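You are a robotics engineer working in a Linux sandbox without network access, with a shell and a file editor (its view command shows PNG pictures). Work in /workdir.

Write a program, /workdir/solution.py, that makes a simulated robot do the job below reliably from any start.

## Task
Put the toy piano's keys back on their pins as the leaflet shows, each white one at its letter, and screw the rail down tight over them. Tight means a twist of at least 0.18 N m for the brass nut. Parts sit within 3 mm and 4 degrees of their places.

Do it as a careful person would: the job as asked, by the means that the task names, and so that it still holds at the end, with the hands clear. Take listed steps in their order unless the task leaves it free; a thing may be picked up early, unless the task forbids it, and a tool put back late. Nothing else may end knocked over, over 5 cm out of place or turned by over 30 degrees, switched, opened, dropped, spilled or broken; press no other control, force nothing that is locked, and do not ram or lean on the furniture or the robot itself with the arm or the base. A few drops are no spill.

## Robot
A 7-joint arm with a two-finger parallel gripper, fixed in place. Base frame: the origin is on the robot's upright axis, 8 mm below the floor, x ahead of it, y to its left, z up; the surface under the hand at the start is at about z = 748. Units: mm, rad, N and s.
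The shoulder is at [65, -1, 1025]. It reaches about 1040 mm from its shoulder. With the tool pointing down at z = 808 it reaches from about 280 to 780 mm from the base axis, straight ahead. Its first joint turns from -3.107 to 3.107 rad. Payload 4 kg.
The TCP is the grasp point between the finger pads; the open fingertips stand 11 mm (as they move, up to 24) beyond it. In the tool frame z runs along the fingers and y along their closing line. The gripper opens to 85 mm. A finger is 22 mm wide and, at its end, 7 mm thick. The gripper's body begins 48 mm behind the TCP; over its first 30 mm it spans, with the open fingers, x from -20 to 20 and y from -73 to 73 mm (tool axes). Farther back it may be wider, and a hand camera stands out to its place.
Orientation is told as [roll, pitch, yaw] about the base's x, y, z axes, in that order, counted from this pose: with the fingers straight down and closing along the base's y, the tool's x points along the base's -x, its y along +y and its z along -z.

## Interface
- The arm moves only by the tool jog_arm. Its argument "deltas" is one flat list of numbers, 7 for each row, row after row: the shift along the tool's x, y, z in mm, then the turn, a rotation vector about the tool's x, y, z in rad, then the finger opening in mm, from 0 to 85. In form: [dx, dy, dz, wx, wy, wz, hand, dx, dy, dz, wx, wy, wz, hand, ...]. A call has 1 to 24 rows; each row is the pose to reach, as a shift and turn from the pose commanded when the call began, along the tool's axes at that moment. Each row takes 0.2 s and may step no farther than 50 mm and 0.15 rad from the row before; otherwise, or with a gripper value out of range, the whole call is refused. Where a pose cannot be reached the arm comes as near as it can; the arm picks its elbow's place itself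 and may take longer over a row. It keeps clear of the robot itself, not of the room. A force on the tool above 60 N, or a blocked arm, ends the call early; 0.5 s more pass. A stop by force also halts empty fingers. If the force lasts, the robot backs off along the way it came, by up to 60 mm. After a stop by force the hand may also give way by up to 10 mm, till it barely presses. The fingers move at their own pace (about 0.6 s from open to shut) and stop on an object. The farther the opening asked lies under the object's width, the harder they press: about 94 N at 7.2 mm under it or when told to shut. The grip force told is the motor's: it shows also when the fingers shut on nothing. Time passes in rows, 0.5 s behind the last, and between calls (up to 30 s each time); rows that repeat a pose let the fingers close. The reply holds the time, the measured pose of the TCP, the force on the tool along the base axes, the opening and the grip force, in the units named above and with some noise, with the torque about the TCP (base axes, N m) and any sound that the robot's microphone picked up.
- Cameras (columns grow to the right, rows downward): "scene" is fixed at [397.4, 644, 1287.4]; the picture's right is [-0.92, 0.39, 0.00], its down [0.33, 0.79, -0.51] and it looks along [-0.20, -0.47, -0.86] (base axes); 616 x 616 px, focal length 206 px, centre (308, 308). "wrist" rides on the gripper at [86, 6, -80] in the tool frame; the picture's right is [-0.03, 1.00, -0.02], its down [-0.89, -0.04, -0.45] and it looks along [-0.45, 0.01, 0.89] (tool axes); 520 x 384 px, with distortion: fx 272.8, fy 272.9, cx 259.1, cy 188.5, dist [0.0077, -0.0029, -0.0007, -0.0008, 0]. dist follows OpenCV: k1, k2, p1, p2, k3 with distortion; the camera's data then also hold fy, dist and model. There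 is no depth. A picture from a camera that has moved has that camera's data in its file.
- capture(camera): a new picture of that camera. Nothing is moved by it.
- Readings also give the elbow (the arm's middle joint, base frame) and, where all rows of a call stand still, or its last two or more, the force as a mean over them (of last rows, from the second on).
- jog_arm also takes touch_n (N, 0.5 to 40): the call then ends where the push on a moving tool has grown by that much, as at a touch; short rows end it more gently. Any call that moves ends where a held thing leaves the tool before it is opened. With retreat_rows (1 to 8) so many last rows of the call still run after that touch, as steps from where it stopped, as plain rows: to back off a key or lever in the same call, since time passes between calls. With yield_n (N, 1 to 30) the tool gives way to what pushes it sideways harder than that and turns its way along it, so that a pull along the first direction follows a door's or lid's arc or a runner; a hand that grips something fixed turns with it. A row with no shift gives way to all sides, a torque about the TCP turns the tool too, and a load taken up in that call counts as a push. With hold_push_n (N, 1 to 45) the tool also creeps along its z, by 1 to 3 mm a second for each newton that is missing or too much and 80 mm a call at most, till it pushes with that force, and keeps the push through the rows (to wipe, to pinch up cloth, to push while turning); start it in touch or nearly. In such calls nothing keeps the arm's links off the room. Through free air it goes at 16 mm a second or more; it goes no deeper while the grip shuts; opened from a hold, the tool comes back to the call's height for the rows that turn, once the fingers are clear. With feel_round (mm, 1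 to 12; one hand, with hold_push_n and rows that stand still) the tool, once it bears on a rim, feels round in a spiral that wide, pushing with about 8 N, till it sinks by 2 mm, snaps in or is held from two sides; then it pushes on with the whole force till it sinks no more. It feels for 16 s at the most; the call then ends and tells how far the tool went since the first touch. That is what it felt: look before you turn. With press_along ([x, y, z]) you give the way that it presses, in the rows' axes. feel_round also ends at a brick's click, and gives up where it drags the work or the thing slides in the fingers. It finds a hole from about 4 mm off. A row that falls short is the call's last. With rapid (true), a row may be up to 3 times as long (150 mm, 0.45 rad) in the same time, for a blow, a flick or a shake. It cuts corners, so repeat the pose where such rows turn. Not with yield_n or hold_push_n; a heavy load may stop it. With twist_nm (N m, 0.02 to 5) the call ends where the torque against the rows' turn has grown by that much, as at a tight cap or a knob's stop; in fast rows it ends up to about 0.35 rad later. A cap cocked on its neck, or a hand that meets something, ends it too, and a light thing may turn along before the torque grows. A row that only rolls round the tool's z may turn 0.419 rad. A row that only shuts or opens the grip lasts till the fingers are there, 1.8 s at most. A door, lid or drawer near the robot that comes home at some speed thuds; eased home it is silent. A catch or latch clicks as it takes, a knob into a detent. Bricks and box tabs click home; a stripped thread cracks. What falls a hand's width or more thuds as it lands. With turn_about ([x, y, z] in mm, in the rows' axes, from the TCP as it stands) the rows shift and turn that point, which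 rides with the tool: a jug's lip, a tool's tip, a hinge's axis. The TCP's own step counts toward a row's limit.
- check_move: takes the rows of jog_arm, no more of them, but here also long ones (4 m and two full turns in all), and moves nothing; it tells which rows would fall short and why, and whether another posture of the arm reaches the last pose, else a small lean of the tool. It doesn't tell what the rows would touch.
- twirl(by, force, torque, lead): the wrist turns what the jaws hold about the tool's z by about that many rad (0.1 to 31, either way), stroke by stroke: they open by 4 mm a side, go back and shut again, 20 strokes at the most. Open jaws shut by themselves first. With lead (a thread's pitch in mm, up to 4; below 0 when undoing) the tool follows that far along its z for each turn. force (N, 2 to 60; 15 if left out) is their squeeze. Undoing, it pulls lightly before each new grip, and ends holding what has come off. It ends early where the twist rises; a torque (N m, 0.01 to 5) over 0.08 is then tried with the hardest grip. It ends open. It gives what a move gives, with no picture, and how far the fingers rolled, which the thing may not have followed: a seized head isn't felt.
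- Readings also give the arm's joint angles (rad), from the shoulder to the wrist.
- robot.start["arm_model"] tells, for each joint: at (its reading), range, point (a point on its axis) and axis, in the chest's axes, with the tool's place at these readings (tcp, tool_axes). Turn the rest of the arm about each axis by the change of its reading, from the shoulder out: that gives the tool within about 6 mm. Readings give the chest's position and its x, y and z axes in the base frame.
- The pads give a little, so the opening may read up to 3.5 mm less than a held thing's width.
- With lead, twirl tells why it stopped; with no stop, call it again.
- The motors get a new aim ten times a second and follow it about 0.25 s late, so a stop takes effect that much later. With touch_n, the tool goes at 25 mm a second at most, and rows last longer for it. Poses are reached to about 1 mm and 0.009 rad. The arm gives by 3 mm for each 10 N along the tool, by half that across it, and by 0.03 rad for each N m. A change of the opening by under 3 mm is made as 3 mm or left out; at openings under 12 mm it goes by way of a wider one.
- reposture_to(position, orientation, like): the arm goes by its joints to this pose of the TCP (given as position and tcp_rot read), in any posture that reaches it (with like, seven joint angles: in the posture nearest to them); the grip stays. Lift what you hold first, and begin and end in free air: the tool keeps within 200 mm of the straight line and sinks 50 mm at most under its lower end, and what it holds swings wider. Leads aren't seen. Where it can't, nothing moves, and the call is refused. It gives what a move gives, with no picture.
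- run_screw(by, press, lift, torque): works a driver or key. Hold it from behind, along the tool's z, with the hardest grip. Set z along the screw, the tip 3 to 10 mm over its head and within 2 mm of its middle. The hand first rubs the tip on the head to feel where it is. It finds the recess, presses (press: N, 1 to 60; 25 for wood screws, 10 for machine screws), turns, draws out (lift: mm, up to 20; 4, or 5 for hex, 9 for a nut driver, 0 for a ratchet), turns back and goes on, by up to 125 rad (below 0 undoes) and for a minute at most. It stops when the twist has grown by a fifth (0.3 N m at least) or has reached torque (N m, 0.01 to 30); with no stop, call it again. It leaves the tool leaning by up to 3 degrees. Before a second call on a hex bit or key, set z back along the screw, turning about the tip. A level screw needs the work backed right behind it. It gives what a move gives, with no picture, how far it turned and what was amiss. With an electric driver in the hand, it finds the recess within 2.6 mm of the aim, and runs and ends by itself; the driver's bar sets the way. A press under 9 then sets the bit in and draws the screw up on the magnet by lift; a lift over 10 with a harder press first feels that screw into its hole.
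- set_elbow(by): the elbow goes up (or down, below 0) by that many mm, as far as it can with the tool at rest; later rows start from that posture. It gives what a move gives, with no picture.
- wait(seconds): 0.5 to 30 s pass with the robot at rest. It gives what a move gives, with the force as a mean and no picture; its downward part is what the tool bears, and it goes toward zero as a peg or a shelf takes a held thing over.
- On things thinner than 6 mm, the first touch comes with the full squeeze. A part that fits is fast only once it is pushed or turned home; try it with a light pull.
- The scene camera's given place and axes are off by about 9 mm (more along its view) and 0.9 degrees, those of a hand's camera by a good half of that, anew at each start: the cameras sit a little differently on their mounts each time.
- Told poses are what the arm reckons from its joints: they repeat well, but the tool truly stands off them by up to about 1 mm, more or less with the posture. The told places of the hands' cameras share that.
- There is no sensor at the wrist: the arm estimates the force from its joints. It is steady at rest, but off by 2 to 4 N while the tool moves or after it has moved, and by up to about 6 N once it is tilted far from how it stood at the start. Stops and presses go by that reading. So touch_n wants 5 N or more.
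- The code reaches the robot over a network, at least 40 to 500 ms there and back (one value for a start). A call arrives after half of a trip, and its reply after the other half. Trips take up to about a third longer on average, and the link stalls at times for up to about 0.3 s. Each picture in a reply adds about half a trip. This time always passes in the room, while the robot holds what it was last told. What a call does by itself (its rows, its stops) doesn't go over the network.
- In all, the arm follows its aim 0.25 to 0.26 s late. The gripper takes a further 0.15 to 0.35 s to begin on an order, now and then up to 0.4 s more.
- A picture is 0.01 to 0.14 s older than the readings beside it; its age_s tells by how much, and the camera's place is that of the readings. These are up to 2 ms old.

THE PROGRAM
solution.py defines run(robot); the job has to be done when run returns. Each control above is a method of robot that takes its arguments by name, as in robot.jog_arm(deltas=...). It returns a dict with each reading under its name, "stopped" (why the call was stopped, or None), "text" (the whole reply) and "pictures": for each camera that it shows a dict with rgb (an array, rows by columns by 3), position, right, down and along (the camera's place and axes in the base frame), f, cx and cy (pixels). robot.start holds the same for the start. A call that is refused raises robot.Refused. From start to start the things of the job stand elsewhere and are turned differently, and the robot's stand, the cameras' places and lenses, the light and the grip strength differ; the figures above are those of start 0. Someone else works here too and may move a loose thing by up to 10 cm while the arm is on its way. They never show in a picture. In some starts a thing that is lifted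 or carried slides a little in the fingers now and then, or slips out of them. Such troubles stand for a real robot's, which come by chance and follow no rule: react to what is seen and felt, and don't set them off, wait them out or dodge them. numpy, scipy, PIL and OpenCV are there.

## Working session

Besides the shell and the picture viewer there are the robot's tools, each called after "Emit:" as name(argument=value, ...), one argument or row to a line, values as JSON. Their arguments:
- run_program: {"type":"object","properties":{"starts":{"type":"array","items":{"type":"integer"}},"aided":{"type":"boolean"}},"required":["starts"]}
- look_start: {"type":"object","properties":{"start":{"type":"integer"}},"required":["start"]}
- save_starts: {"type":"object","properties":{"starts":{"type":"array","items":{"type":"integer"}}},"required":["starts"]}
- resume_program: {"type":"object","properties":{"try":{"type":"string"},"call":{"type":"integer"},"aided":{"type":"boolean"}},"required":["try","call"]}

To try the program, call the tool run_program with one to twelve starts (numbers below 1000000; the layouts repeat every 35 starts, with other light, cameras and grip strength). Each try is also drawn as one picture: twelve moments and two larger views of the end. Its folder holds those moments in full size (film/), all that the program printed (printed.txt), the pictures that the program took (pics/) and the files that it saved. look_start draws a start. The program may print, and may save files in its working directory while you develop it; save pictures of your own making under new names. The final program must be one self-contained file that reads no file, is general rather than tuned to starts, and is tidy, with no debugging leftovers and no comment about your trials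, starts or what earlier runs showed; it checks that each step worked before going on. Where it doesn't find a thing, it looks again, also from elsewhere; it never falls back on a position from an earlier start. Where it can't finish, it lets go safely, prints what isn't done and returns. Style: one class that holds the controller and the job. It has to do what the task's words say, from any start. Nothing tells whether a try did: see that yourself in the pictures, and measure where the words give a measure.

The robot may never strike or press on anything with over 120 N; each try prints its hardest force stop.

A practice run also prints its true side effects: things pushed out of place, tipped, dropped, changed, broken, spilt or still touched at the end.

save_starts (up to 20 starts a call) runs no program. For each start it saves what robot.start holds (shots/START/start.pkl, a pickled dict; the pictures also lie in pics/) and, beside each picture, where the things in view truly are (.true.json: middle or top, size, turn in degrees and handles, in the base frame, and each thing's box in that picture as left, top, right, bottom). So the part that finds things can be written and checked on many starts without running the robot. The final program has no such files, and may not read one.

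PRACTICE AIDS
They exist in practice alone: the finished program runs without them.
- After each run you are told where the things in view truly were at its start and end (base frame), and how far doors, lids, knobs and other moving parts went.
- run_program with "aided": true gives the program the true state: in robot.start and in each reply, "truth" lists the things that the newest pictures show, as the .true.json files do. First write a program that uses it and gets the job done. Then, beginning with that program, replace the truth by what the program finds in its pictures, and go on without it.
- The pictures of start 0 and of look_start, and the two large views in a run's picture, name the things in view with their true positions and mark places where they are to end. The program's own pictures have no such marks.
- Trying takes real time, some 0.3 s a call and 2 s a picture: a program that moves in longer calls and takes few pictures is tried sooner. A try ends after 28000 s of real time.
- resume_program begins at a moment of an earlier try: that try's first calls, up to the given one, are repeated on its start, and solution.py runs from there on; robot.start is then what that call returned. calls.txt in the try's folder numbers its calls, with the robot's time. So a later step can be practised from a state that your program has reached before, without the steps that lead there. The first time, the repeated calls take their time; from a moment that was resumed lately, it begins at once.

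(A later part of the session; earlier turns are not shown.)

```bash
cd /workdir && wc -l src/*.py && cat build.sh && cat src/a_geom.py
```

```text
  289 src/a_geom.py
  230 src/b_vision.py
  236 src/c_parts.py
  775 src/d_ctrl.py
   17 src/exp1.py
   16 src/exp2.py
   14 src/exp3.py
   57 src/exp4.py
   69 src/exp5.py
    9 src/exp6.py
   31 src/exp7.py
   40 src/z_debug.py
 1783 total
#!/bin/bash
# usage: build.sh [exp file] | final
cd /workdir
if [ "$1" = final ]; then cat src/[a-e]_*.py | grep -v '#DBG$' > solution.py; else cat src/[a-e]_*.py src/z_debug.py $1 > solution.py; fi
python3 -m py_compile solution.py && wc -l solution.py
"""Puts the toy piano's keys on their pins and screws the stop rail down over them.

Lengths are in mm and angles in rad.  A pose is a 4 x 4 matrix in the base frame.
The piano's frame lies on its key bed, in the middle of the row of pivot pins, with
x towards the treble and y towards the back.  A part's frame lies in its bottom face,
at its hole (the rail's: midway between its holes), with y along the part.
"""
from contextlib import suppress
from functools import lru_cache
from types import SimpleNamespace

import cv2
import numpy as np
from scipy import ndimage
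from scipy.spatial.transform import Rotation

# The toy's proportions.  Its true size is measured and multiplies all of them.
PITCH = 23.5
GAP = 1.2
KEY_HEIGHT, SHARP_HEIGHT = 18.0, 29.0
TAIL, SEAM, SHOULDER, LETTER, FRONT = 35.0, -8.1, -62.8, -92.2, -107.0
BED_HEIGHT, MAT_HEIGHT, MAT_RIM = 19.2, 9.2, 14.0
PIN_TOP, GUIDE_TOP, STUD_TOP = 31.5, 11.0, 49.0
WHITE_GUIDE, BLACK_GUIDE = -89.0, -44.0
STUD_X, STUD_Y = 107.0, 25.8
RAIL_END, RAIL_WIDTH = 119.0, 16.0
NUT_RADIUS, NUT_HEIGHT = 13.4, 15.0
COLLAR_RADIUS, COLLAR_HEIGHT = 8.0, 5.3
NAMES = ["C", "C#", "D", "D#", "E", "F", "F#", "G", "G#", "A", "A#", "B", "high C"]
WHITES = [name for name in NAMES if "#" not in name]
SLOTS = np.array([0.6] * 5 + [4 / 7] * 7 + [1.0]) * PITCH
SLOT = dict(zip(NAMES, SLOTS))
PIN_X = dict(zip(NAMES, np.cumsum(SLOTS) - SLOTS / 2 - 4 * PITCH))
HEAD_X = {name: (i - 3.5) * PITCH for i, name in enumerate(WHITES)}

LETTER_HUES = {"C": 3, "D": 33, "E": 56, "F": 124, "G": 180, "A": 220, "B": 284}

TABLE_GUESS = 742.0
SIZE_GUESS = 0.96
DOWN = np.diag([-1.0, 1.0, -1.0])
X, Y, Z = np.eye(3)


# ---------------------------------------------------------------- geometry

def frame(position=(0, 0, 0), turn=(0, 0, 0)):
    """A pose from a position and a rotation vector or matrix."""
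    pose = np.eye(4)
    turn = np.asarray(turn, float)
    pose[:3, :3] = turn if turn.ndim == 2 else cv2.Rodrigues(turn)[0]
    pose[:3, 3] = position
    return pose


def inverse(pose):
    return frame(-pose[:3, 3] @ pose[:3, :3], pose[:3, :3].T)


def carry(pose, points):
    return np.asarray(points) @ pose[:3, :3].T + pose[:3, 3]


def turn_of(pose):
    return Rotation.from_matrix(pose[:3, :3]).as_rotvec()


def norm(vectors):
    return np.linalg.norm(vectors, axis=-1)


def unit(vectors):
    return vectors / (norm(vectors)[..., None] + 1e-9)


def wrap(angle):
    return (angle + np.pi) % (2 * np.pi) - np.pi


def heading(vector):
    return np.arctan2(vector[1], vector[0])


def raised(pose, by):
    return frame(by * Z) @ pose


def swung(pose, pivot, turn):
    """The pose, turned about a point."""
    return frame(pivot, turn) @ frame(-pivot) @ pose


def shadowed(eye, points, pose, boxes):
    """Which points the boxes (given in the frame pose) hide from the eye."""
    back = inverse(pose)
    eye = carry(back, eye)
    rays = carry(back, points) - eye + 1e-9
    t = (boxes[:, :, None, :] - eye) / rays
    enter = np.minimum(t[:, 0], t[:, 1]).max(-1)
    leave = np.maximum(t[:, 0], t[:, 1]).min(-1)
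    return ((enter < leave) & (enter < 1) & (leave > 0)).any(0)


def box_distance(points, pose, boxes):
    """Signed distance from each point to the nearest of the boxes."""
    local = carry(inverse(pose), points)
    over = np.maximum(boxes[:, None, 0] - local, local - boxes[:, None, 1])
    return (norm(np.maximum(over, 0)) + np.minimum(over.max(-1), 0)).min(0)


def room(points, bodies):
    """The least distance from the points to bodies, which are pairs of a pose and boxes."""
    return min((box_distance(points, pose, boxes).min() for pose, boxes in bodies), default=np.inf)


def grown(boxes, by):
    return boxes + np.array([[-by], [by]])


# ---------------------------------------------------------------- shapes
# An edge is cut into pieces.  A piece is a row: middle, half its length as a vector,
# and a radius, which is not zero for the outline of a rod.

def line(a, b, radius=0.0, piece=7.0):
    a, b = np.array(a, float), np.array(b, float)
    length = norm(b - a)
    count = max(1, round(length / piece))
    half = (b - a) / length * (length - 2.4) / (2 * count)
    return [[*(a + b) / 2 + (2 * i + 1 - count) * half, *half, radius] for i in range(count)]


def ring(middle, radius, count=12):
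    angles = np.arange(count) * 2 * np.pi / count
    return [[*np.add(middle, [radius * c, radius * s, 0]), -0.15 * radius * s, 0.15 * radius * c, 0, 0]
            for c, s in zip(np.cos(angles), np.sin(angles))]


def loop(corners):
    return [row for a, b in zip(corners, [*corners[1:], corners[0]])
            if norm(np.subtract(a, b)) > 3 for row in line(a, b)]


def prism(outline, bottom, top):
    edges = loop([(x, y, bottom) for x, y in outline]) + loop([(x, y, top) for x, y in outline])
    return edges + [row for x, y in outline for row in line((x, y, bottom), (x, y, top))]


def oblong(half, front, back):
    return [(-half, front), (half, front), (half, back), (-half, back)]


def patches(half, front, back, top=KEY_HEIGHT):
    """Pieces along the middles of a bar's four long faces."""
    middles = (0, top), (0, 0), (-half, KEY_HEIGHT / 2), (half, KEY_HEIGHT / 2)
    return [row for x, z in middles for row in line((x, front, z), (x, back, z))]


def skin_of(boxes, step):
    """Points all over the surface of a body made of boxes."""
    points = [np.stack(np.meshgrid(*(np.linspace(a, b, int((b - a) / step) + 2) for a, b in box.T)), -1).reshape(-1, 3)
              for box in boxes]
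    points = np.concatenate(points)
    return points[box_distance(points, np.eye(4), boxes) > -1e-6]


def make_shape(edges, boxes, **paint):
    """A thing's edges, the boxes that fill it, points all over it and where it has which colour."""
    boxes = np.array(boxes, float)
    return SimpleNamespace(edges=np.array(edges), boxes=boxes, skin=skin_of(boxes, 4),
                           middle=(boxes[:, 0].min(0) + boxes[:, 1].max(0)) / 2,
                           paint={colour: np.array(rows)[:, :3] for colour, rows in paint.items()})


def joined(shape, other, pose):
    """The edges and boxes of a shape with another one set squarely into it."""
    edges = np.c_[carry(pose, other.edges[:, :3]), other.edges[:, 3:6] @ pose[:3, :3].T, other.edges[:, 6]]
    boxes = np.sort(carry(pose, other.boxes), axis=1)
    return SimpleNamespace(edges=np.r_[shape.edges, edges], boxes=np.r_[shape.boxes, boxes], middle=shape.middle)


def case_shape():
    edges = []
    for y in (-108.2, -93.9, -84.1, -48.9, -39.1, -4.9, 4.9, 62.6):
        edges += line((-90, y, 0), (90, y, 0), piece=12)
    for name in WHITES[1:-1]:
        edges += ring((HEAD_X[name], -119.2, 0), 8.3)
    for side in (-1, 1):
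        edges += line((side * 94.0, -106, 0), (side * 94.0, 60, 0))
        for radius in (-3.0, 3.0):
            edges += line((side * STUD_X, STUD_Y, 22), (side * STUD_X, STUD_Y, 47), radius, 4)
    boxes = [[(-119, -111, -BED_HEIGHT), (-95, 63, 18)], [(95, -111, -BED_HEIGHT), (119, 63, 18)],
             [(-119, 63, -BED_HEIGHT), (119, 92, 48.5)], [(-119, -130, -BED_HEIGHT), (119, 63, 0)]]
    return make_shape(edges, boxes)


def key_shape(half, guide, edges, boxes, **paint):
    """Adds what all keys have: a tail of bare wood with a hole through it, and a slot for the guide pin."""
    seam = loop([(-half, SEAM, 0), (half, SEAM, 0), (half, SEAM, KEY_HEIGHT), (-half, SEAM, KEY_HEIGHT)])
    hole = ring(0 * Z, 2.4, 8) + ring(KEY_HEIGHT * Z, 2.4, 8)
    slot = loop([(guide[0] + x, guide[1] + y, 0) for x, y in oblong(2.4, -6, 6)])
    return make_shape(edges + seam + hole + slot, boxes, wood=patches(half, 7, TAIL), **paint)


def white_shape(name):
    half, middle = (SLOT[name] - GAP) / 2, HEAD_X[name] - PIN_X[name]
    left, right = middle - (PITCH - GAP) / 2, middle + (PITCH - GAP) / 2
    outline = [(-half, TAIL), (half, TAIL), *[(half, SHOULDER), (right, SHOULDER)] * int(right > half + 1),
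               (right, FRONT), (left, FRONT), *[(left, SHOULDER), (-half, SHOULDER)] * int(left < -half - 1)]
    disc = (middle, LETTER, KEY_HEIGHT)
    boxes = [[(-half, FRONT, 0), (half, TAIL, KEY_HEIGHT)], [(left, FRONT, 0), (right, SHOULDER, KEY_HEIGHT)]]
    return key_shape(half, (middle, WHITE_GUIDE), prism(outline, 0, KEY_HEIGHT) + ring(disc, 7.8), boxes,
                     white=patches(half, SHOULDER, SEAM - 3), **{name[-1]: ring(disc, 6.0)})


def black_shape():
    half, front = (SLOT["F#"] - GAP) / 2, SHOULDER + GAP
    top = loop([(x, y, SHARP_HEIGHT) for x, y in oblong(4.7, front + 3, SEAM - 0.3)])
    boxes = [[(-half, front, 0), (half, TAIL, KEY_HEIGHT)], [(-4.7, front + 3, 0), (4.7, SEAM - 0.3, SHARP_HEIGHT)]]
    return key_shape(half, (0, BLACK_GUIDE), prism(oblong(half, front, TAIL), 0, KEY_HEIGHT) + top, boxes,
                     black=patches(half, front + 4, SEAM - 2, SHARP_HEIGHT))


def rail_shape():
    half = RAIL_WIDTH / 2
    edges = prism(oblong(half, -RAIL_END, RAIL_END), 0, KEY_HEIGHT)
    edges += ring((0, -STUD_X, KEY_HEIGHT), 3.6) + ring((0, STUD_X, KEY_HEIGHT), 3.6)
    return make_shape(edges, [[(-half, -RAIL_END, 0), (half, RAIL_END, KEY_HEIGHT)]], red=patches(half, -100, 100))


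def nut_shape():
    """A knurled head on a narrower collar."""
    neck, top = COLLAR_HEIGHT * Z, NUT_HEIGHT * Z
    edges = ring(0 * Z, 3.1) + ring(top, 3.1) + ring(0 * Z, COLLAR_RADIUS)
    edges += ring(neck, NUT_RADIUS, 16) + ring(top, NUT_RADIUS, 16)
    boxes = []
    for low, high, radius in ((0 * Z, neck, COLLAR_RADIUS), (neck, top, NUT_RADIUS)):
        edges += line(low, high, radius, 4) + line(low, high, -radius, 4)
        corners = [radius * np.array([np.cos(a), np.sin(a), 0]) for a in (0.26, 0.6, 0.97, 1.31)]
        boxes += [[low - corner, high + corner] for corner in corners]
    return make_shape(edges, boxes, knurl=ring((neck + top) / 2, NUT_RADIUS), brass=ring(top, 6) + ring(0 * Z, 6),
                      hole=ring(top, 1) + ring(0 * Z, 1))


CASE = case_shape()
PINS = np.array([[(-89, -1.5, 0), (85, 1.5, PIN_TOP)],
                 *([(-85, y - 1.5, 0), (85, y + 1.5, GUIDE_TOP)] for y in (WHITE_GUIDE, BLACK_GUIDE)),
                 *([(x - 3, STUD_Y - 3, 0), (x + 3, STUD_Y + 3, STUD_TOP)] for x in (-STUD_X, STUD_X))])
SHAPES = {**{name: white_shape(name) for name in WHITES},
          "black": black_shape(), "rail": rail_shape(), "nut": nut_shape()}


# ---------------------------------------------------------------- the hand

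def tip_reach(opening):
    """How far the fingertips stand beyond the TCP."""
    return np.sqrt(57.0 ** 2 - (opening / 2 - 6) ** 2) - 32.8


def hand_boxes(opening):
    """The gripper as boxes in the tool's frame, the fingers' ends first."""
    tip, pad = tip_reach(opening), opening / 2
    side = np.array([[(-11, pad, tip - 12), (11, pad + 7.5, tip)],
                     [(-13.5, pad, tip - 26), (13.5, pad + 11, tip - 12)],
                     [(-13.5, pad, tip - 42), (13.5, pad + 15, tip - 26)],
                     [(-20, pad, tip - 62), (20, pad + 33, tip - 42)],
                     [(-20, pad, tip - 82), (20, min(pad + 46, 74), tip - 62)],
                     [(-20, 0, -110), (20, min(pad + 57, 74), tip - 82)],
                     [(-20, 0, -110), (20, pad, -48)]])
    both = np.stack([side, np.sort(side * (1, -1, 1), axis=1)], 1).reshape(-1, 2, 3)
    return np.r_[both, [[(-47, -47, -300), (47, 47, -76)]]]


@lru_cache
def hand_skin(opening):
    boxes = hand_boxes(opening)
    camera = [[(47, -45, -130), (118, 55, -64)]]
    return np.r_[skin_of(boxes[:6], 4), skin_of(np.r_[boxes[6:], camera], 18)]


def hand_room(tool, opening, bodies):
    """The least distance between the hand and the bodies."""
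    picks = np.indices((2, 2, 2)).reshape(3, -1).T
    corners = np.concatenate([carry(pose, boxes[:, picks, [0, 1, 2]].reshape(-1, 3)) for pose, boxes in bodies])
    return min(room(carry(tool, hand_skin(round(opening))), bodies), room(corners, [(tool, hand_boxes(opening))]))


def grip_pose(point, closing, approach, width):
    """The tool's pose when its fingertips, width apart, end at point."""
    approach = unit(approach - closing * (approach @ closing))
    return frame(point - tip_reach(width) * approach, np.array([np.cross(closing, approach), closing, approach]).T)
```

```bash
cd /workdir && cat src/b_vision.py
```

```text
# ---------------------------------------------------------------- pictures

def make_view(picture):
    axes = np.array([picture["right"], picture["down"], picture["along"]]).T
    told = frame(picture["position"], Rotation.from_matrix(axes).as_matrix())
    return SimpleNamespace(
        image=picture["rgb"].astype(np.float32), told=told, pose=told, blinds=[],
        focal=np.array([picture["f"], picture.get("fy", picture["f"])]),
        centre=np.array([picture["cx"], picture["cy"]]) - 0.5, lens=picture.get("dist", np.zeros(5)))


def project(view, points, pose=None):
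    pose = view.pose if pose is None else pose
    local = (points - pose[:3, 3]) @ pose[:3, :3]
    depth = np.maximum(local[..., 2], 1e-3)
    x, y = np.clip(local[..., 0] / depth, -1.6, 1.6), np.clip(local[..., 1] / depth, -1.6, 1.6)
    k1, k2, p1, p2, k3 = view.lens
    r2 = np.minimum(x * x + y * y, 2.0)
    radial = 1 + r2 * (k1 + r2 * (k2 + r2 * k3))
    bent = np.stack([x * radial + 2 * p1 * x * y + p2 * (r2 + 2 * x * x),
                     y * radial + 2 * p2 * x * y + p1 * (r2 + 2 * y * y)], -1)
    return bent * view.focal + view.centre


def on_level(view, pixels, level):
    """Where the rays through the pixels meet a level plane."""
    flat = (pixels - view.centre) / view.focal
    rays = np.concatenate([flat, np.ones_like(flat[..., :1])], -1)
    rays[..., :2] -= (project(view, rays, np.eye(4)) - pixels) / view.focal
    rays = rays @ view.pose[:3, :3].T
    return view.pose[:3, 3] + rays * (level - view.pose[2, 3]) / np.minimum(rays[..., 2:], -0.05)


def in_sight(view, points, blinds=()):
    """Which points lie in the picture, hidden neither by the hand nor by the blinds."""
    pixels = project(view, points)
    seen = ((pixels > 5) & (pixels < np.array(view.image.shape[1::-1]) - 6)).all(-1)
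    for pose, boxes in [*view.blinds, *blinds]:
        seen[seen] = ~shadowed(view.pose[:3, 3], points[seen], pose, boxes)
    return seen


def sample(image, pixels, how=cv2.INTER_LINEAR):
    """The image's values at pixels, an array of shape (rows, ..., 2)."""
    grid = pixels.reshape(len(pixels), -1, 2).astype(np.float32)
    values = cv2.remap(image, grid, None, how, borderMode=cv2.BORDER_REPLICATE)
    return values.reshape(pixels.shape[:-1] + image.shape[2:])


def plan_view(view, plane, half, step):
    """The picture laid onto the xy plane of a pose: colours, where seen, and the points."""
    xs, ys = np.meshgrid(*(np.arange(-h, h + 1e-6, step) for h in half))
    points = carry(plane, np.dstack([xs, ys, 0 * xs]))
    coarse = points[::3, ::3]
    seen = in_sight(view, coarse.reshape(-1, 3)).reshape(coarse.shape[:2])
    seen = seen.repeat(3, 0).repeat(3, 1)[:xs.shape[0], :xs.shape[1]]
    return sample(view.image, project(view, points)), seen, points


def spot_case(view, middle, half, size):
    """The likeliest pose of the red case on its blue mat, and a score from 0 to 1."""
    step = 5.0
    colours, seen, points = plan_view(view, frame(middle), (half, half), step)
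    r, g, b = np.log(colours + 8).transpose(2, 0, 1)
    red = (np.clip((r - g - 0.25) / 0.2, 0, 1) * (g - b < 0.3) * seen).astype(np.float32)
    blue = (np.clip((b - r - 0.1) / 0.15, 0, 1) * seen).astype(np.float32)
    wood = ((1 - red) * (1 - blue) * seen).astype(np.float32)
    xs, ys = np.meshgrid(*[np.arange(-45, 46) * step / size] * 2)
    best = (0.0, np.eye(4))
    for yaw in np.radians(np.arange(0, 360, 4)):
        x = np.abs(xs * np.cos(yaw) + ys * np.sin(yaw))
        y = ys * np.cos(yaw) - xs * np.sin(yaw)
        case = (x < 119) & (y > -130) & (y < 92)
        bed = (x < 95) & (y > -108) & (y < 63)
        zones = (red, case & ~bed & (y > -108)), (wood, bed), (blue, ~case & (x < 150) & (y > -160) & (y < 60))
        score = np.prod([cv2.filter2D(layer, -1, (zone / zone.sum()).astype(np.float32))
                         for layer, zone in zones], axis=0)
        peak = np.unravel_index(score.argmax(), score.shape)
        if score[peak] > best[0]:
            best = (score[peak], frame(points[peak], yaw * Z))
    return best[1], best[0]


def find_edges(view, shape, pose, size, reach, blinds=()):
    """Looks across each piece of edge in sight for the picture's edge, up to reach pixels off."""
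    eye = carry(inverse(pose), view.pose[:3, 3]) / size
    middles, halves, radii = shape.edges[:, :3], shape.edges[:, 3:6], shape.edges[:, 6:]
    middles = middles + radii * unit(np.cross(halves, middles - eye))
    own = (pose, grown(shape.boxes * size, -0.1))
    index = np.flatnonzero(in_sight(view, carry(pose, middles * size), [own, *blinds]))
    if len(index) == 0:
        return None
    spread = np.linspace(-0.8, 0.8, 5)[:, None]
    pixels = project(view, carry(pose, (middles[index, None] + spread * halves[index, None]) * size))
    normals = unit(pixels[:, -1] - pixels[:, 0])[:, ::-1] * (1, -1)
    offsets = np.arange(-reach - 1.5, reach + 1.6, 0.5)
    across = pixels[:, :, None] + offsets[:, None] * normals[:, None, None]
    profile = sample(view.image, across, cv2.INTER_CUBIC).mean(1)
    slope = norm(profile[:, 3:] - profile[:, :-3])
    left, mid, right = slope[:, :-2], slope[:, 1:-1], slope[:, 2:]
    places = offsets[1:-4] + 0.75
    merit = np.sqrt(mid) * (mid >= left) * (mid > right) * np.exp(-0.5 * (places / reach) ** 2)
    pick = np.arange(len(index)), merit.argmax(1)
    bend = np.minimum(left[pick] + right[pick] - 2 * mid[pick], -1e-6)
    shift = places[pick[1]] + np.clip(0.25 * (left[pick] - right[pick]) / bend, -0.3, 0.3)
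    weight = np.clip((mid[pick] - 3) / 12, 0, 1) * (merit[pick] > 0)
    return SimpleNamespace(view=view, index=index, points=middles[index], normals=normals, shift=shift,
                           pixels=pixels[:, 2] + shift[:, None] * normals, weight=weight)


def robust_solve(misses, weights, guess, spread, tolerance, steps=3):
    """Gauss-Newton on misses(x), in pixels, with outliers faded and x held near 0 by spread."""
    x = np.array(guess, float)
    spread = np.asarray(spread, float)
    miss = misses(x)
    slopes = np.array([(misses(x + step) - miss) / 1e-3 for step in np.diag(spread * 1e-3)]).T
    for _ in range(steps):
        trust = weights / (1 + (miss / tolerance) ** 2) ** 2 / max(tolerance, 0.7) ** 2
        normal = slopes.T @ (slopes * trust[:, None]) + np.eye(len(x))
        step = -np.linalg.solve(normal, slopes.T @ (trust * miss) + x / spread)
        x, miss = x + step * spread, miss + slopes @ step
    return x, miss


def edge_misses(found, pose, size, camera=None):
    pixels = project(found.view, carry(pose, found.points * size), camera)
    return ((pixels - found.pixels) * found.normals).sum(-1)


def best_shift(views, shape, pose, size, shifts):
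    """The pose, moved by that one of the shifts that lays its edges best on the pictures', and how well."""
    merit, count = np.zeros(len(shifts)), 1
    for found in filter(None, (find_edges(view, shape, pose, size, 1) for view in views)):
        image, pixels = found.view.image, project(found.view, carry(pose, found.points * size) + shifts[:, None])
        step = norm(sample(image, pixels + found.normals) - sample(image, pixels - found.normals))
        merit, count = merit + np.sqrt(step).sum(1), count + len(found.index)
    return frame(shifts[merit.argmax()]) @ pose, merit.max() / count


def lattice(count, *vectors):
    """All shifts by up to count steps of each of the vectors, either way."""
    steps = np.indices([2 * count + 1] * len(vectors)).reshape(len(vectors), -1).T - count
    return steps @ np.array(vectors)


def fit_pose(views, shape, pose, size, spread, reaches, blinds=()):
    """Fits a shape's pose, given how far it may shift along and turn about its own axes.

    Returns the pose and the share of the edges in sight that the pictures bear out.
    """
    pivot = frame(shape.middle * size)
    x = np.zeros(6)

    def state(x):
        return pose @ pivot @ frame(x[:3], x[3:]) @ inverse(pivot)

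    def misses(x):
        placed = state(x)
        return np.concatenate([edge_misses(f, placed, size) for f in found])

    for reach in reaches:
        found = [f for f in (find_edges(view, shape, state(x), size, reach, blinds) for view in views) if f]
        if not found:
            return pose, 0.0
        weights = np.concatenate([f.weight for f in found])
        x, miss = robust_solve(misses, weights, x, spread, reach / 2)
    borne = np.clip(1.6 - 1.2 * np.abs(miss), 0, 1) * (weights > 0.2)
    lengthwise = np.concatenate([np.abs(unit(shape.edges[f.index, 3:6])[:, 1]) > 0.99 for f in found])
    groups = (lengthwise, ~lengthwise) if lengthwise.mean() > 0.25 else (np.ones_like(lengthwise),) * 2
    return state(x), np.sqrt(np.prod([(borne[group].sum() + 0.7) / (group.sum() + 1) for group in groups]))


def align_case(view, shape, pose, size):
    """The case's pose as one picture shows it, from a guess that may be 25 mm off."""
    right, down, along = view.pose[:3, :3].T
    best = (pose, 0.0)
    for depth in (0, -9, 9, -18, 18, -27, 27):
        shifted, _ = best_shift([view], shape, pose, size, lattice(20, 1.5 * right, 1.5 * down) + depth * along)
        fitted = fit_pose([view], shape, shifted, size, (10, 10, 10, 0.02, 0.02, 0.05), (5, 5, 4, 3, 2, 1.5))
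        best = max(best, fitted, key=lambda result: result[1])
        if best[1] > 0.87:
            break
    return best


def calibrate(views, poses, size, mount):
    """Fits the level case's pose and size together with the hand camera's mounting error.

    poses holds the case's pose as each view alone shows it.  Returns the three results and
    the share of the case's edges that the pictures bear out.
    """
    first = frame(poses[0][:3, 3], heading(poses[0][:, 0]) * Z)
    spread = [30, 30, 30, 0.2, 0.05, 8, 8, 8, 0.02, 0.02, 0.02]
    x = np.r_[0, 0, 0, 0, size - SIZE_GUESS, mount[:3, 3], turn_of(mount)]

    def state(x):
        return first @ frame(x[:3], x[3] * Z), SIZE_GUESS + x[4], frame(x[5:8], x[8:])

    def misses(x):
        case, scale, error = state(x)
        return np.concatenate([edge_misses(f, case, scale, f.view.told @ error) for f in found])

    for tolerances in ((30, 5, 2), (1,), (0.7,)):
        found = [find_edges(view, CASE, pose, size, 2) for view, pose in zip(views, poses)]
        weights = np.concatenate([f.weight for f in found])
        for tolerance in tolerances:
            x, miss = robust_solve(misses, weights, x, spread, tolerance)
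        case, size, mount = state(x)
        poses = [case] * len(views)
        for view in views:
            view.pose = view.told @ mount
    return case, size, mount, np.mean((np.abs(miss) < 1) & (weights > 0.2))


def find_board(views, plane, size):
    """The board under the piano, as a pose and a box, from the blue of its mat."""
    step, votes = 4.0, 0
    for view in views:
        colours, seen, points = plan_view(view, plane, (480, 300), step)
        r, _, b = np.moveaxis(np.log(cv2.blur(colours, (3, 3)) + 8), -1, 0)
        votes = votes + seen * np.where(b - r > 0.12, 2, -1)
    x, y, _ = np.moveaxis(carry(inverse(plane), points), -1, 0)
    blue = ndimage.binary_opening((votes > 0) | (np.abs(x) < 135) & (np.abs(y + 30) < 100), np.ones((3, 3)))
    labels, _ = ndimage.label(blue)
    mat = labels == labels[len(y) // 2, len(y[0]) // 2]
    middle, sides, angle = cv2.minAreaRect(np.c_[x[mat], y[mat]].astype(np.float32))
    half = np.array(sides) / 2 + MAT_RIM * size
    return plane @ frame((*middle, 0), np.radians(angle) * Z), np.array([[(*-half, -40), (*half, 0)]])
```

```bash
cd /workdir && cat src/c_parts.py
```

```text
# ---------------------------------------------------------------- finding parts

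SNUG = np.array([0.4, 0.4, 0.3, 0.005, 0.005, 0.005])
FLAT = (3, 3, 0.3, 0.003, 0.003, 0.04)
LOOSE = (8, 8, 8, 0.06, 0.06, 0.05)
FREE = (10, 10, 15, 0.2, 0.2, 0.1)


def has_colour(colours, name):
    """Which of the colours could be the named paint, in any light."""
    r, g, b = np.moveaxis(np.log(np.maximum(colours, 0) + 8), -1, 0)
    if name in LETTER_HUES:
        hsv = cv2.cvtColor(colours[None], cv2.COLOR_RGB2HSV)[0]
        off = np.abs((hsv[:, 0] - LETTER_HUES[name] + 180) % 360 - 180)
        return (off < (36 if name in "FB" else 19)) & (hsv[:, 1] > 0.13)
    brass = ((g - b > 0.2) | (g > np.log(255))) & (r - g > -0.1)
    return {"wood": (r - b > 0.05) & (np.abs(r - g - 0.15) < 0.25) & (g - b < 0.8),
            "white": (np.abs(r - b) < 0.25) & (np.abs(r - g) < 0.16) & (g > np.log(95)),
            "black": (np.abs(r - b) < 0.36) & (np.abs(r - g) < 0.22) & (g < np.log(170)) | (b + r < 2 * np.log(42)),
            "red": (r - g > 0.4) & (np.abs(g - b) < 0.45),
            "brass": brass, "knurl": brass, "hole": g < np.log(200)}[name]


def paint_match(views, shape, pose, size, blinds=()):
    """From 0 to 1, how well the pictures show the least certain of the shape's colours."""
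    matches = {name: [] for name in shape.paint}
    for view in views:
        cast, light = np.ones(3, np.float32), 255
        for name, points in shape.paint.items():
            points = carry(pose, points * size)
            facing = box_distance(points + unit(view.pose[:3, 3] - points), pose, shape.boxes * size) > 0.3
            points = points[facing & in_sight(view, points, [(pose, grown(shape.boxes * size, -0.05)), *blinds])]
            if len(points) > 1:
                colours = sample(view.image, project(view, points))
                too_light = name in ("black", "hole") and colours[:, 0].mean() > 0.8 * light
                matches[name].extend(has_colour(colours / cast, name) & (not too_light))
                cast = np.median(colours, axis=0) + 1 if name == "white" else cast
                light = colours[:, 0].mean()
    return min(1.0, min((np.mean(match) for match in matches.values() if match), default=0) / 0.45)


def share_in_sight(view, part, size, blinds=()):
    points = carry(part.pose, SHAPES[part.kind].skin[::7] * size)
    return in_sight(view, points[points[:, 2] > part.middle[2]], blinds).mean()


def make_part(kind, pose, size, score=1.0, view=None):
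    """A loose part.  It is sure once its height and lean are known, flat if it stands upright on level ground."""
    return SimpleNamespace(kind=kind, pose=pose, score=score, view=view, sure=False, flat=False,
                           boxes=SHAPES[kind].boxes * size, middle=carry(pose, SHAPES[kind].middle * size))


def fit_part(views, kind, pose, size, spread, reaches=(4, 3, 2, 1.5), blinds=()):
    """A part fitted to pictures, with a score from 0 to 1 for its edges and colours."""
    pose, share = fit_pose(views, SHAPES[kind], pose, size, spread, reaches, blinds)
    colour = paint_match(views, SHAPES[kind], pose, size, blinds)
    return make_part(kind, pose, size, share * (0.5 + 0.5 * colour), views[-1])


def ranked(parts):
    return sorted(parts, key=lambda part: -part.score)


def blobs(view, layer, radius, level, least):
    """Where the layer has peaks of about that radius, as points on the level, strongest first."""
    radius *= view.focal[0] / norm(on_level(view, view.centre, level) - view.pose[:3, 3])
    blob = cv2.GaussianBlur(layer, None, 0.6 * radius) - cv2.GaussianBlur(layer, None, 1.3 * radius)
    peaks = (blob == ndimage.maximum_filter(blob, 5)) & (blob > least)
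    points = on_level(view, np.argwhere(peaks)[np.argsort(-blob[peaks]), ::-1].astype(float), level)
    return points[in_sight(view, points)]


def find_holes(view, level, size):
    """Dark spots with a lighter ring all round them: each with the kinds of part it may be in."""
    points = blobs(view, -np.log(view.image[..., 0] + 40), 2.2 * size, level, 0.025)
    if len(points) == 0:
        return []
    circle = np.array(ring(0 * Z, size))[:, :3]
    middle, near, far = (sample(view.image, project(view, points[:, None] + r * circle)) for r in (0, 4.8, 8))
    dark = middle[:, 0, 0] < 0.84 * np.sort(near[..., 0])[:, 1] - 6
    even = np.ptp(np.c_[far[..., 0], near[..., 0].mean(1)], axis=1) < 0.5 * (far[..., 0].mean(1) - middle[:, 0, 0])
    colours = np.median(near, axis=1)
    wood, red, brass = (has_colour(colours, name) for name in ("wood", "red", "brass"))
    return [(points[i], (WHITES + ["black"]) * int(wood[i]) + ["rail"] * int(red[i]) + ["nut"] * int(brass[i] & even[i]))
            for i in np.flatnonzero(dark)]


def best_turn(view, shape, point, hole, size):
    """The level pose with the shape's hole at point that lays its top edges best on the picture's."""
    edges = shape.edges[shape.edges[:, 2] == hole[2]]
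    across = unit(np.cross(edges[:, 3:6], Z)) * 2
    flanks = (edges[:, :3] + np.array([across, -across]) - hole) * size
    turns = Rotation.from_rotvec(np.radians(np.arange(0, 360, 1.5))[:, None] * Z).as_matrix()
    colours = np.sqrt(sample(view.image, project(view, point + flanks @ turns.swapaxes(1, 2)[:, None])))
    merit = np.minimum(norm(colours[:, 0] - colours[:, 1]), 2.0).mean(1)
    return frame(point, turns[merit.argmax()]) @ frame(-hole * size)


def upright_parts(view, level, size, wanted):
    """The parts that show a hole in their top, at points where wanted(point) holds."""
    parts = []
    for point, kinds in find_holes(view, level, size):
        if not wanted(point):
            continue
        best = None
        for kind in kinds:
            shape = SHAPES[kind]
            hole = NUT_HEIGHT * Z if kind == "nut" else KEY_HEIGHT * Z + STUD_X * Y * (kind == "rail")
            pose = best_turn(view, shape, point, hole, size)
            if paint_match([view], shape, pose, size) > 0.3:
                part = fit_part([view], kind, pose, size, LOOSE)
                best = part if best is None or part.score > best.score else best
        if best and best.score > 0.6 and share_in_sight(view, best, size) > 0.85:
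            parts.append(best)
    return parts


def bar_clues(view, kind, level, size):
    """Level poses at a key's seam or the rail's middle, from the colours beside straight edges."""
    detector = cv2.createLineSegmentDetector()
    found = [detector.detect(np.sqrt(255 * view.image[..., c]).astype(np.uint8))[0] for c in (0, 2)]
    ends = np.concatenate([np.zeros((0, 1, 4)), *(f for f in found if f is not None)]).reshape(-1, 2, 2)
    a, b = on_level(view, ends, level).swapaxes(0, 1)
    keep = (norm(b - a) > 16) & (norm(b - a) < 270) & (norm(a - view.pose[:3, 3]) < 600)
    if not keep.any():
        return []
    ways = np.concatenate([unit(b - a)[keep] * sign for sign in (1, -1, 1, -1)])
    sides = np.repeat([5, 5, -5, -5], keep.sum())[:, None] * np.cross(ways, Z)
    along = np.arange(-130, 131)[:, None] * 2 * size
    points = (np.tile((a + b)[keep] / 2, (4, 1)) + sides)[:, None] + along * ways[:, None]
    seen = in_sight(view, points.reshape(-1, 3)).reshape(points.shape[:2])
    colours = sample(view.image, project(view, points))
    r, _, b = np.moveaxis(np.log(colours + 8), -1, 0)

    def mean(layer, start, end):
        layer = has_colour(colours, layer) & seen if isinstance(layer, str) else layer
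        smooth = ndimage.uniform_filter1d(layer.astype(np.float32), (end - start) // 2, mode="constant")
        return np.roll(smooth, -round((start + end) / 4), 1)

    def seam(layer):
        return mean("wood", 12, 40) * np.clip(mean(layer, 0, 16) - mean(layer, -16, 0), 0, 3) ** 0.5

    if kind == "rail":
        score = mean("red", -118, 118) ** 4 * (1 - mean("red", 120, 140)) * (1 - mean("red", -140, -120))
    elif kind == "black":
        score = mean("black", -44, -2) ** 2 * seam(r)
    else:
        score = mean("white", -80, -2) ** 2 * seam(4 * (r - b))
    columns = score[:, 70:-70].argmax(1) + 70
    score = score[np.arange(len(score)), columns]
    return [frame(points[row, columns[row]], (heading(ways[row]) - np.pi / 2) * Z)
            for row in np.argsort(-score) if score[row] > 0.3]


def tumbled_parts(view, kind, level, size, wanted):
    """Guesses, best first, at a part of the kind that may lie on any face, its middle near the level."""
    shape = SHAPES[kind]
    if kind == "nut":
        _, g, b = np.moveaxis(np.log(view.image + 8), -1, 0)
        holes = [point for point, kinds in find_holes(view, level, size) if "nut" in kinds]
        clues, anchor = [frame(point) for point in [*holes, *blobs(view, g - b, 10, level, 0.05)]], shape.middle
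        leans = [frame(turn=step * np.pi / 8 * Z) @ frame(turn=tilt * X)
                 for tilt, count in ((0, 1), (0.8, 16), (np.pi / 2, 16), (2.6, 16), (np.pi, 1)) for step in range(count)]
    else:
        clues, anchor = bar_clues(view, kind, level, size), KEY_HEIGHT / 2 * Z + SEAM * Y * (kind != "rail")
        leans = [frame(turn=pitch * X) @ frame(turn=step * np.pi / 4 * Y) for pitch in (0, 0.25, -0.25) for step in range(8)]
    parts, tried = [], []
    for clue in clues:
        offs = [inverse(other) @ clue for other in tried]
        if len(tried) > 11 or not wanted(clue[:3, 3]) or any(norm(o[:3, 3]) < 9 and o[0, 0] > 0.998 for o in offs):
            continue
        tried.append(clue)
        plane, starts = np.cross(clue[:3, 3] - view.pose[:3, 3], clue[:3, 1]) @ clue[:3, :3], []
        for lean in leans:
            skew = np.clip(lean[2, 1] * plane[2] / plane[0], -0.4, 0.4) * (kind != "nut")
            pose = clue @ frame(turn=skew * Z) @ lean @ frame(-anchor * size)
            starts.append(best_shift([view], shape, pose, size, lattice(9, *1.3 * clue[:3, :2].T)))
        for pose, _ in sorted(starts, key=lambda start: -start[1])[:12]:
            if paint_match([view], shape, pose, size) > 0.6:
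                parts.append(fit_part([view], kind, pose, size, FREE))
    return ranked(part for part in parts if part.score > 0.5)


def triangulated(guesses, views, size, blinds, rivals):
    """Guesses from single pictures, fitted to all the pictures together and then varied, best first.

    A white key is also tried as each of the rival white keys.
    """
    def refit(kind, pose, shifts):
        pose, _ = best_shift(views, SHAPES[kind], pose, size, shifts)
        return fit_part(views, kind, pose, size, FREE, (5, 4, 3, 2, 1.5), blinds)

    parts = ranked(refit(guess.kind, guess.pose, lattice(30, unit(guess.middle - guess.view.pose[:3, 3])))
                   for guess in guesses)
    for rank in (0, 3, 0) if parts else ():
        part = parts[rank]
        turns = [0.3 * Y, 0.7 * Y, 1.5 * Y, 3 * Y, *([0.3 * X, 0.7 * X] if part.kind == "nut" else [0.12 * X])]
        parts = ranked(parts + [refit(part.kind, swung(part.pose, part.middle, side * part.pose[:3, :3] @ turn),
                                      lattice(4, *1.5 * np.eye(3))) for turn in turns for side in (1, -1)])
    if parts and parts[0].kind in WHITES:
        best = parts[0]
        parts = ranked(parts + [refit(kind, swung(best.pose, best.middle, roll * best.pose[:3, 1]),
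                                      lattice(8, best.pose[:3, 0])) for kind in rivals for roll in (0, np.pi)])
    return parts


def gripped_part(view, kind, pose, size, pivot, shifts, pitches, blinds):
    """A part between the pads that may have slid and swung about pivot.  Small changes are preferred."""
    shape = SHAPES[kind]
    parts = [fit_part([view], kind, pose, size, SNUG, (3, 2, 1.5), blinds)]
    for pitch in pitches:
        start, _ = best_shift([view], shape, swung(pose, pivot, pitch * view.tool[:3, 1]), size, shifts)
        parts.append(fit_part([view], kind, start, size, 2 * SNUG, (3, 2, 1.5), blinds))

    def merit(part):
        moved = norm(carry(part.pose - pose, shape.skin[::9] * size)).mean()
        return part.score - 0.03 * np.sqrt(moved)

    return max(parts, key=merit)


def clash(part, other, size):
    """Whether two parts claim the same room."""
    points = carry(part.pose, SHAPES[part.kind].skin[::5] * size)
    return norm(part.middle - other.middle) < 10 or np.mean(box_distance(points, other.pose, other.boxes) < -1.5) > 0.06


def weeded(parts, size, newest=None):
    """The parts without those that stand where a likelier one does, or one that the newest view shows."""
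    kept = []
    for part in sorted(parts, key=lambda part: -part.score - 0.1 * (part.view is newest) - 0.1 * part.sure):
        if not any(clash(part, other, size) for other in kept):
            kept.append(part)
    return kept
```

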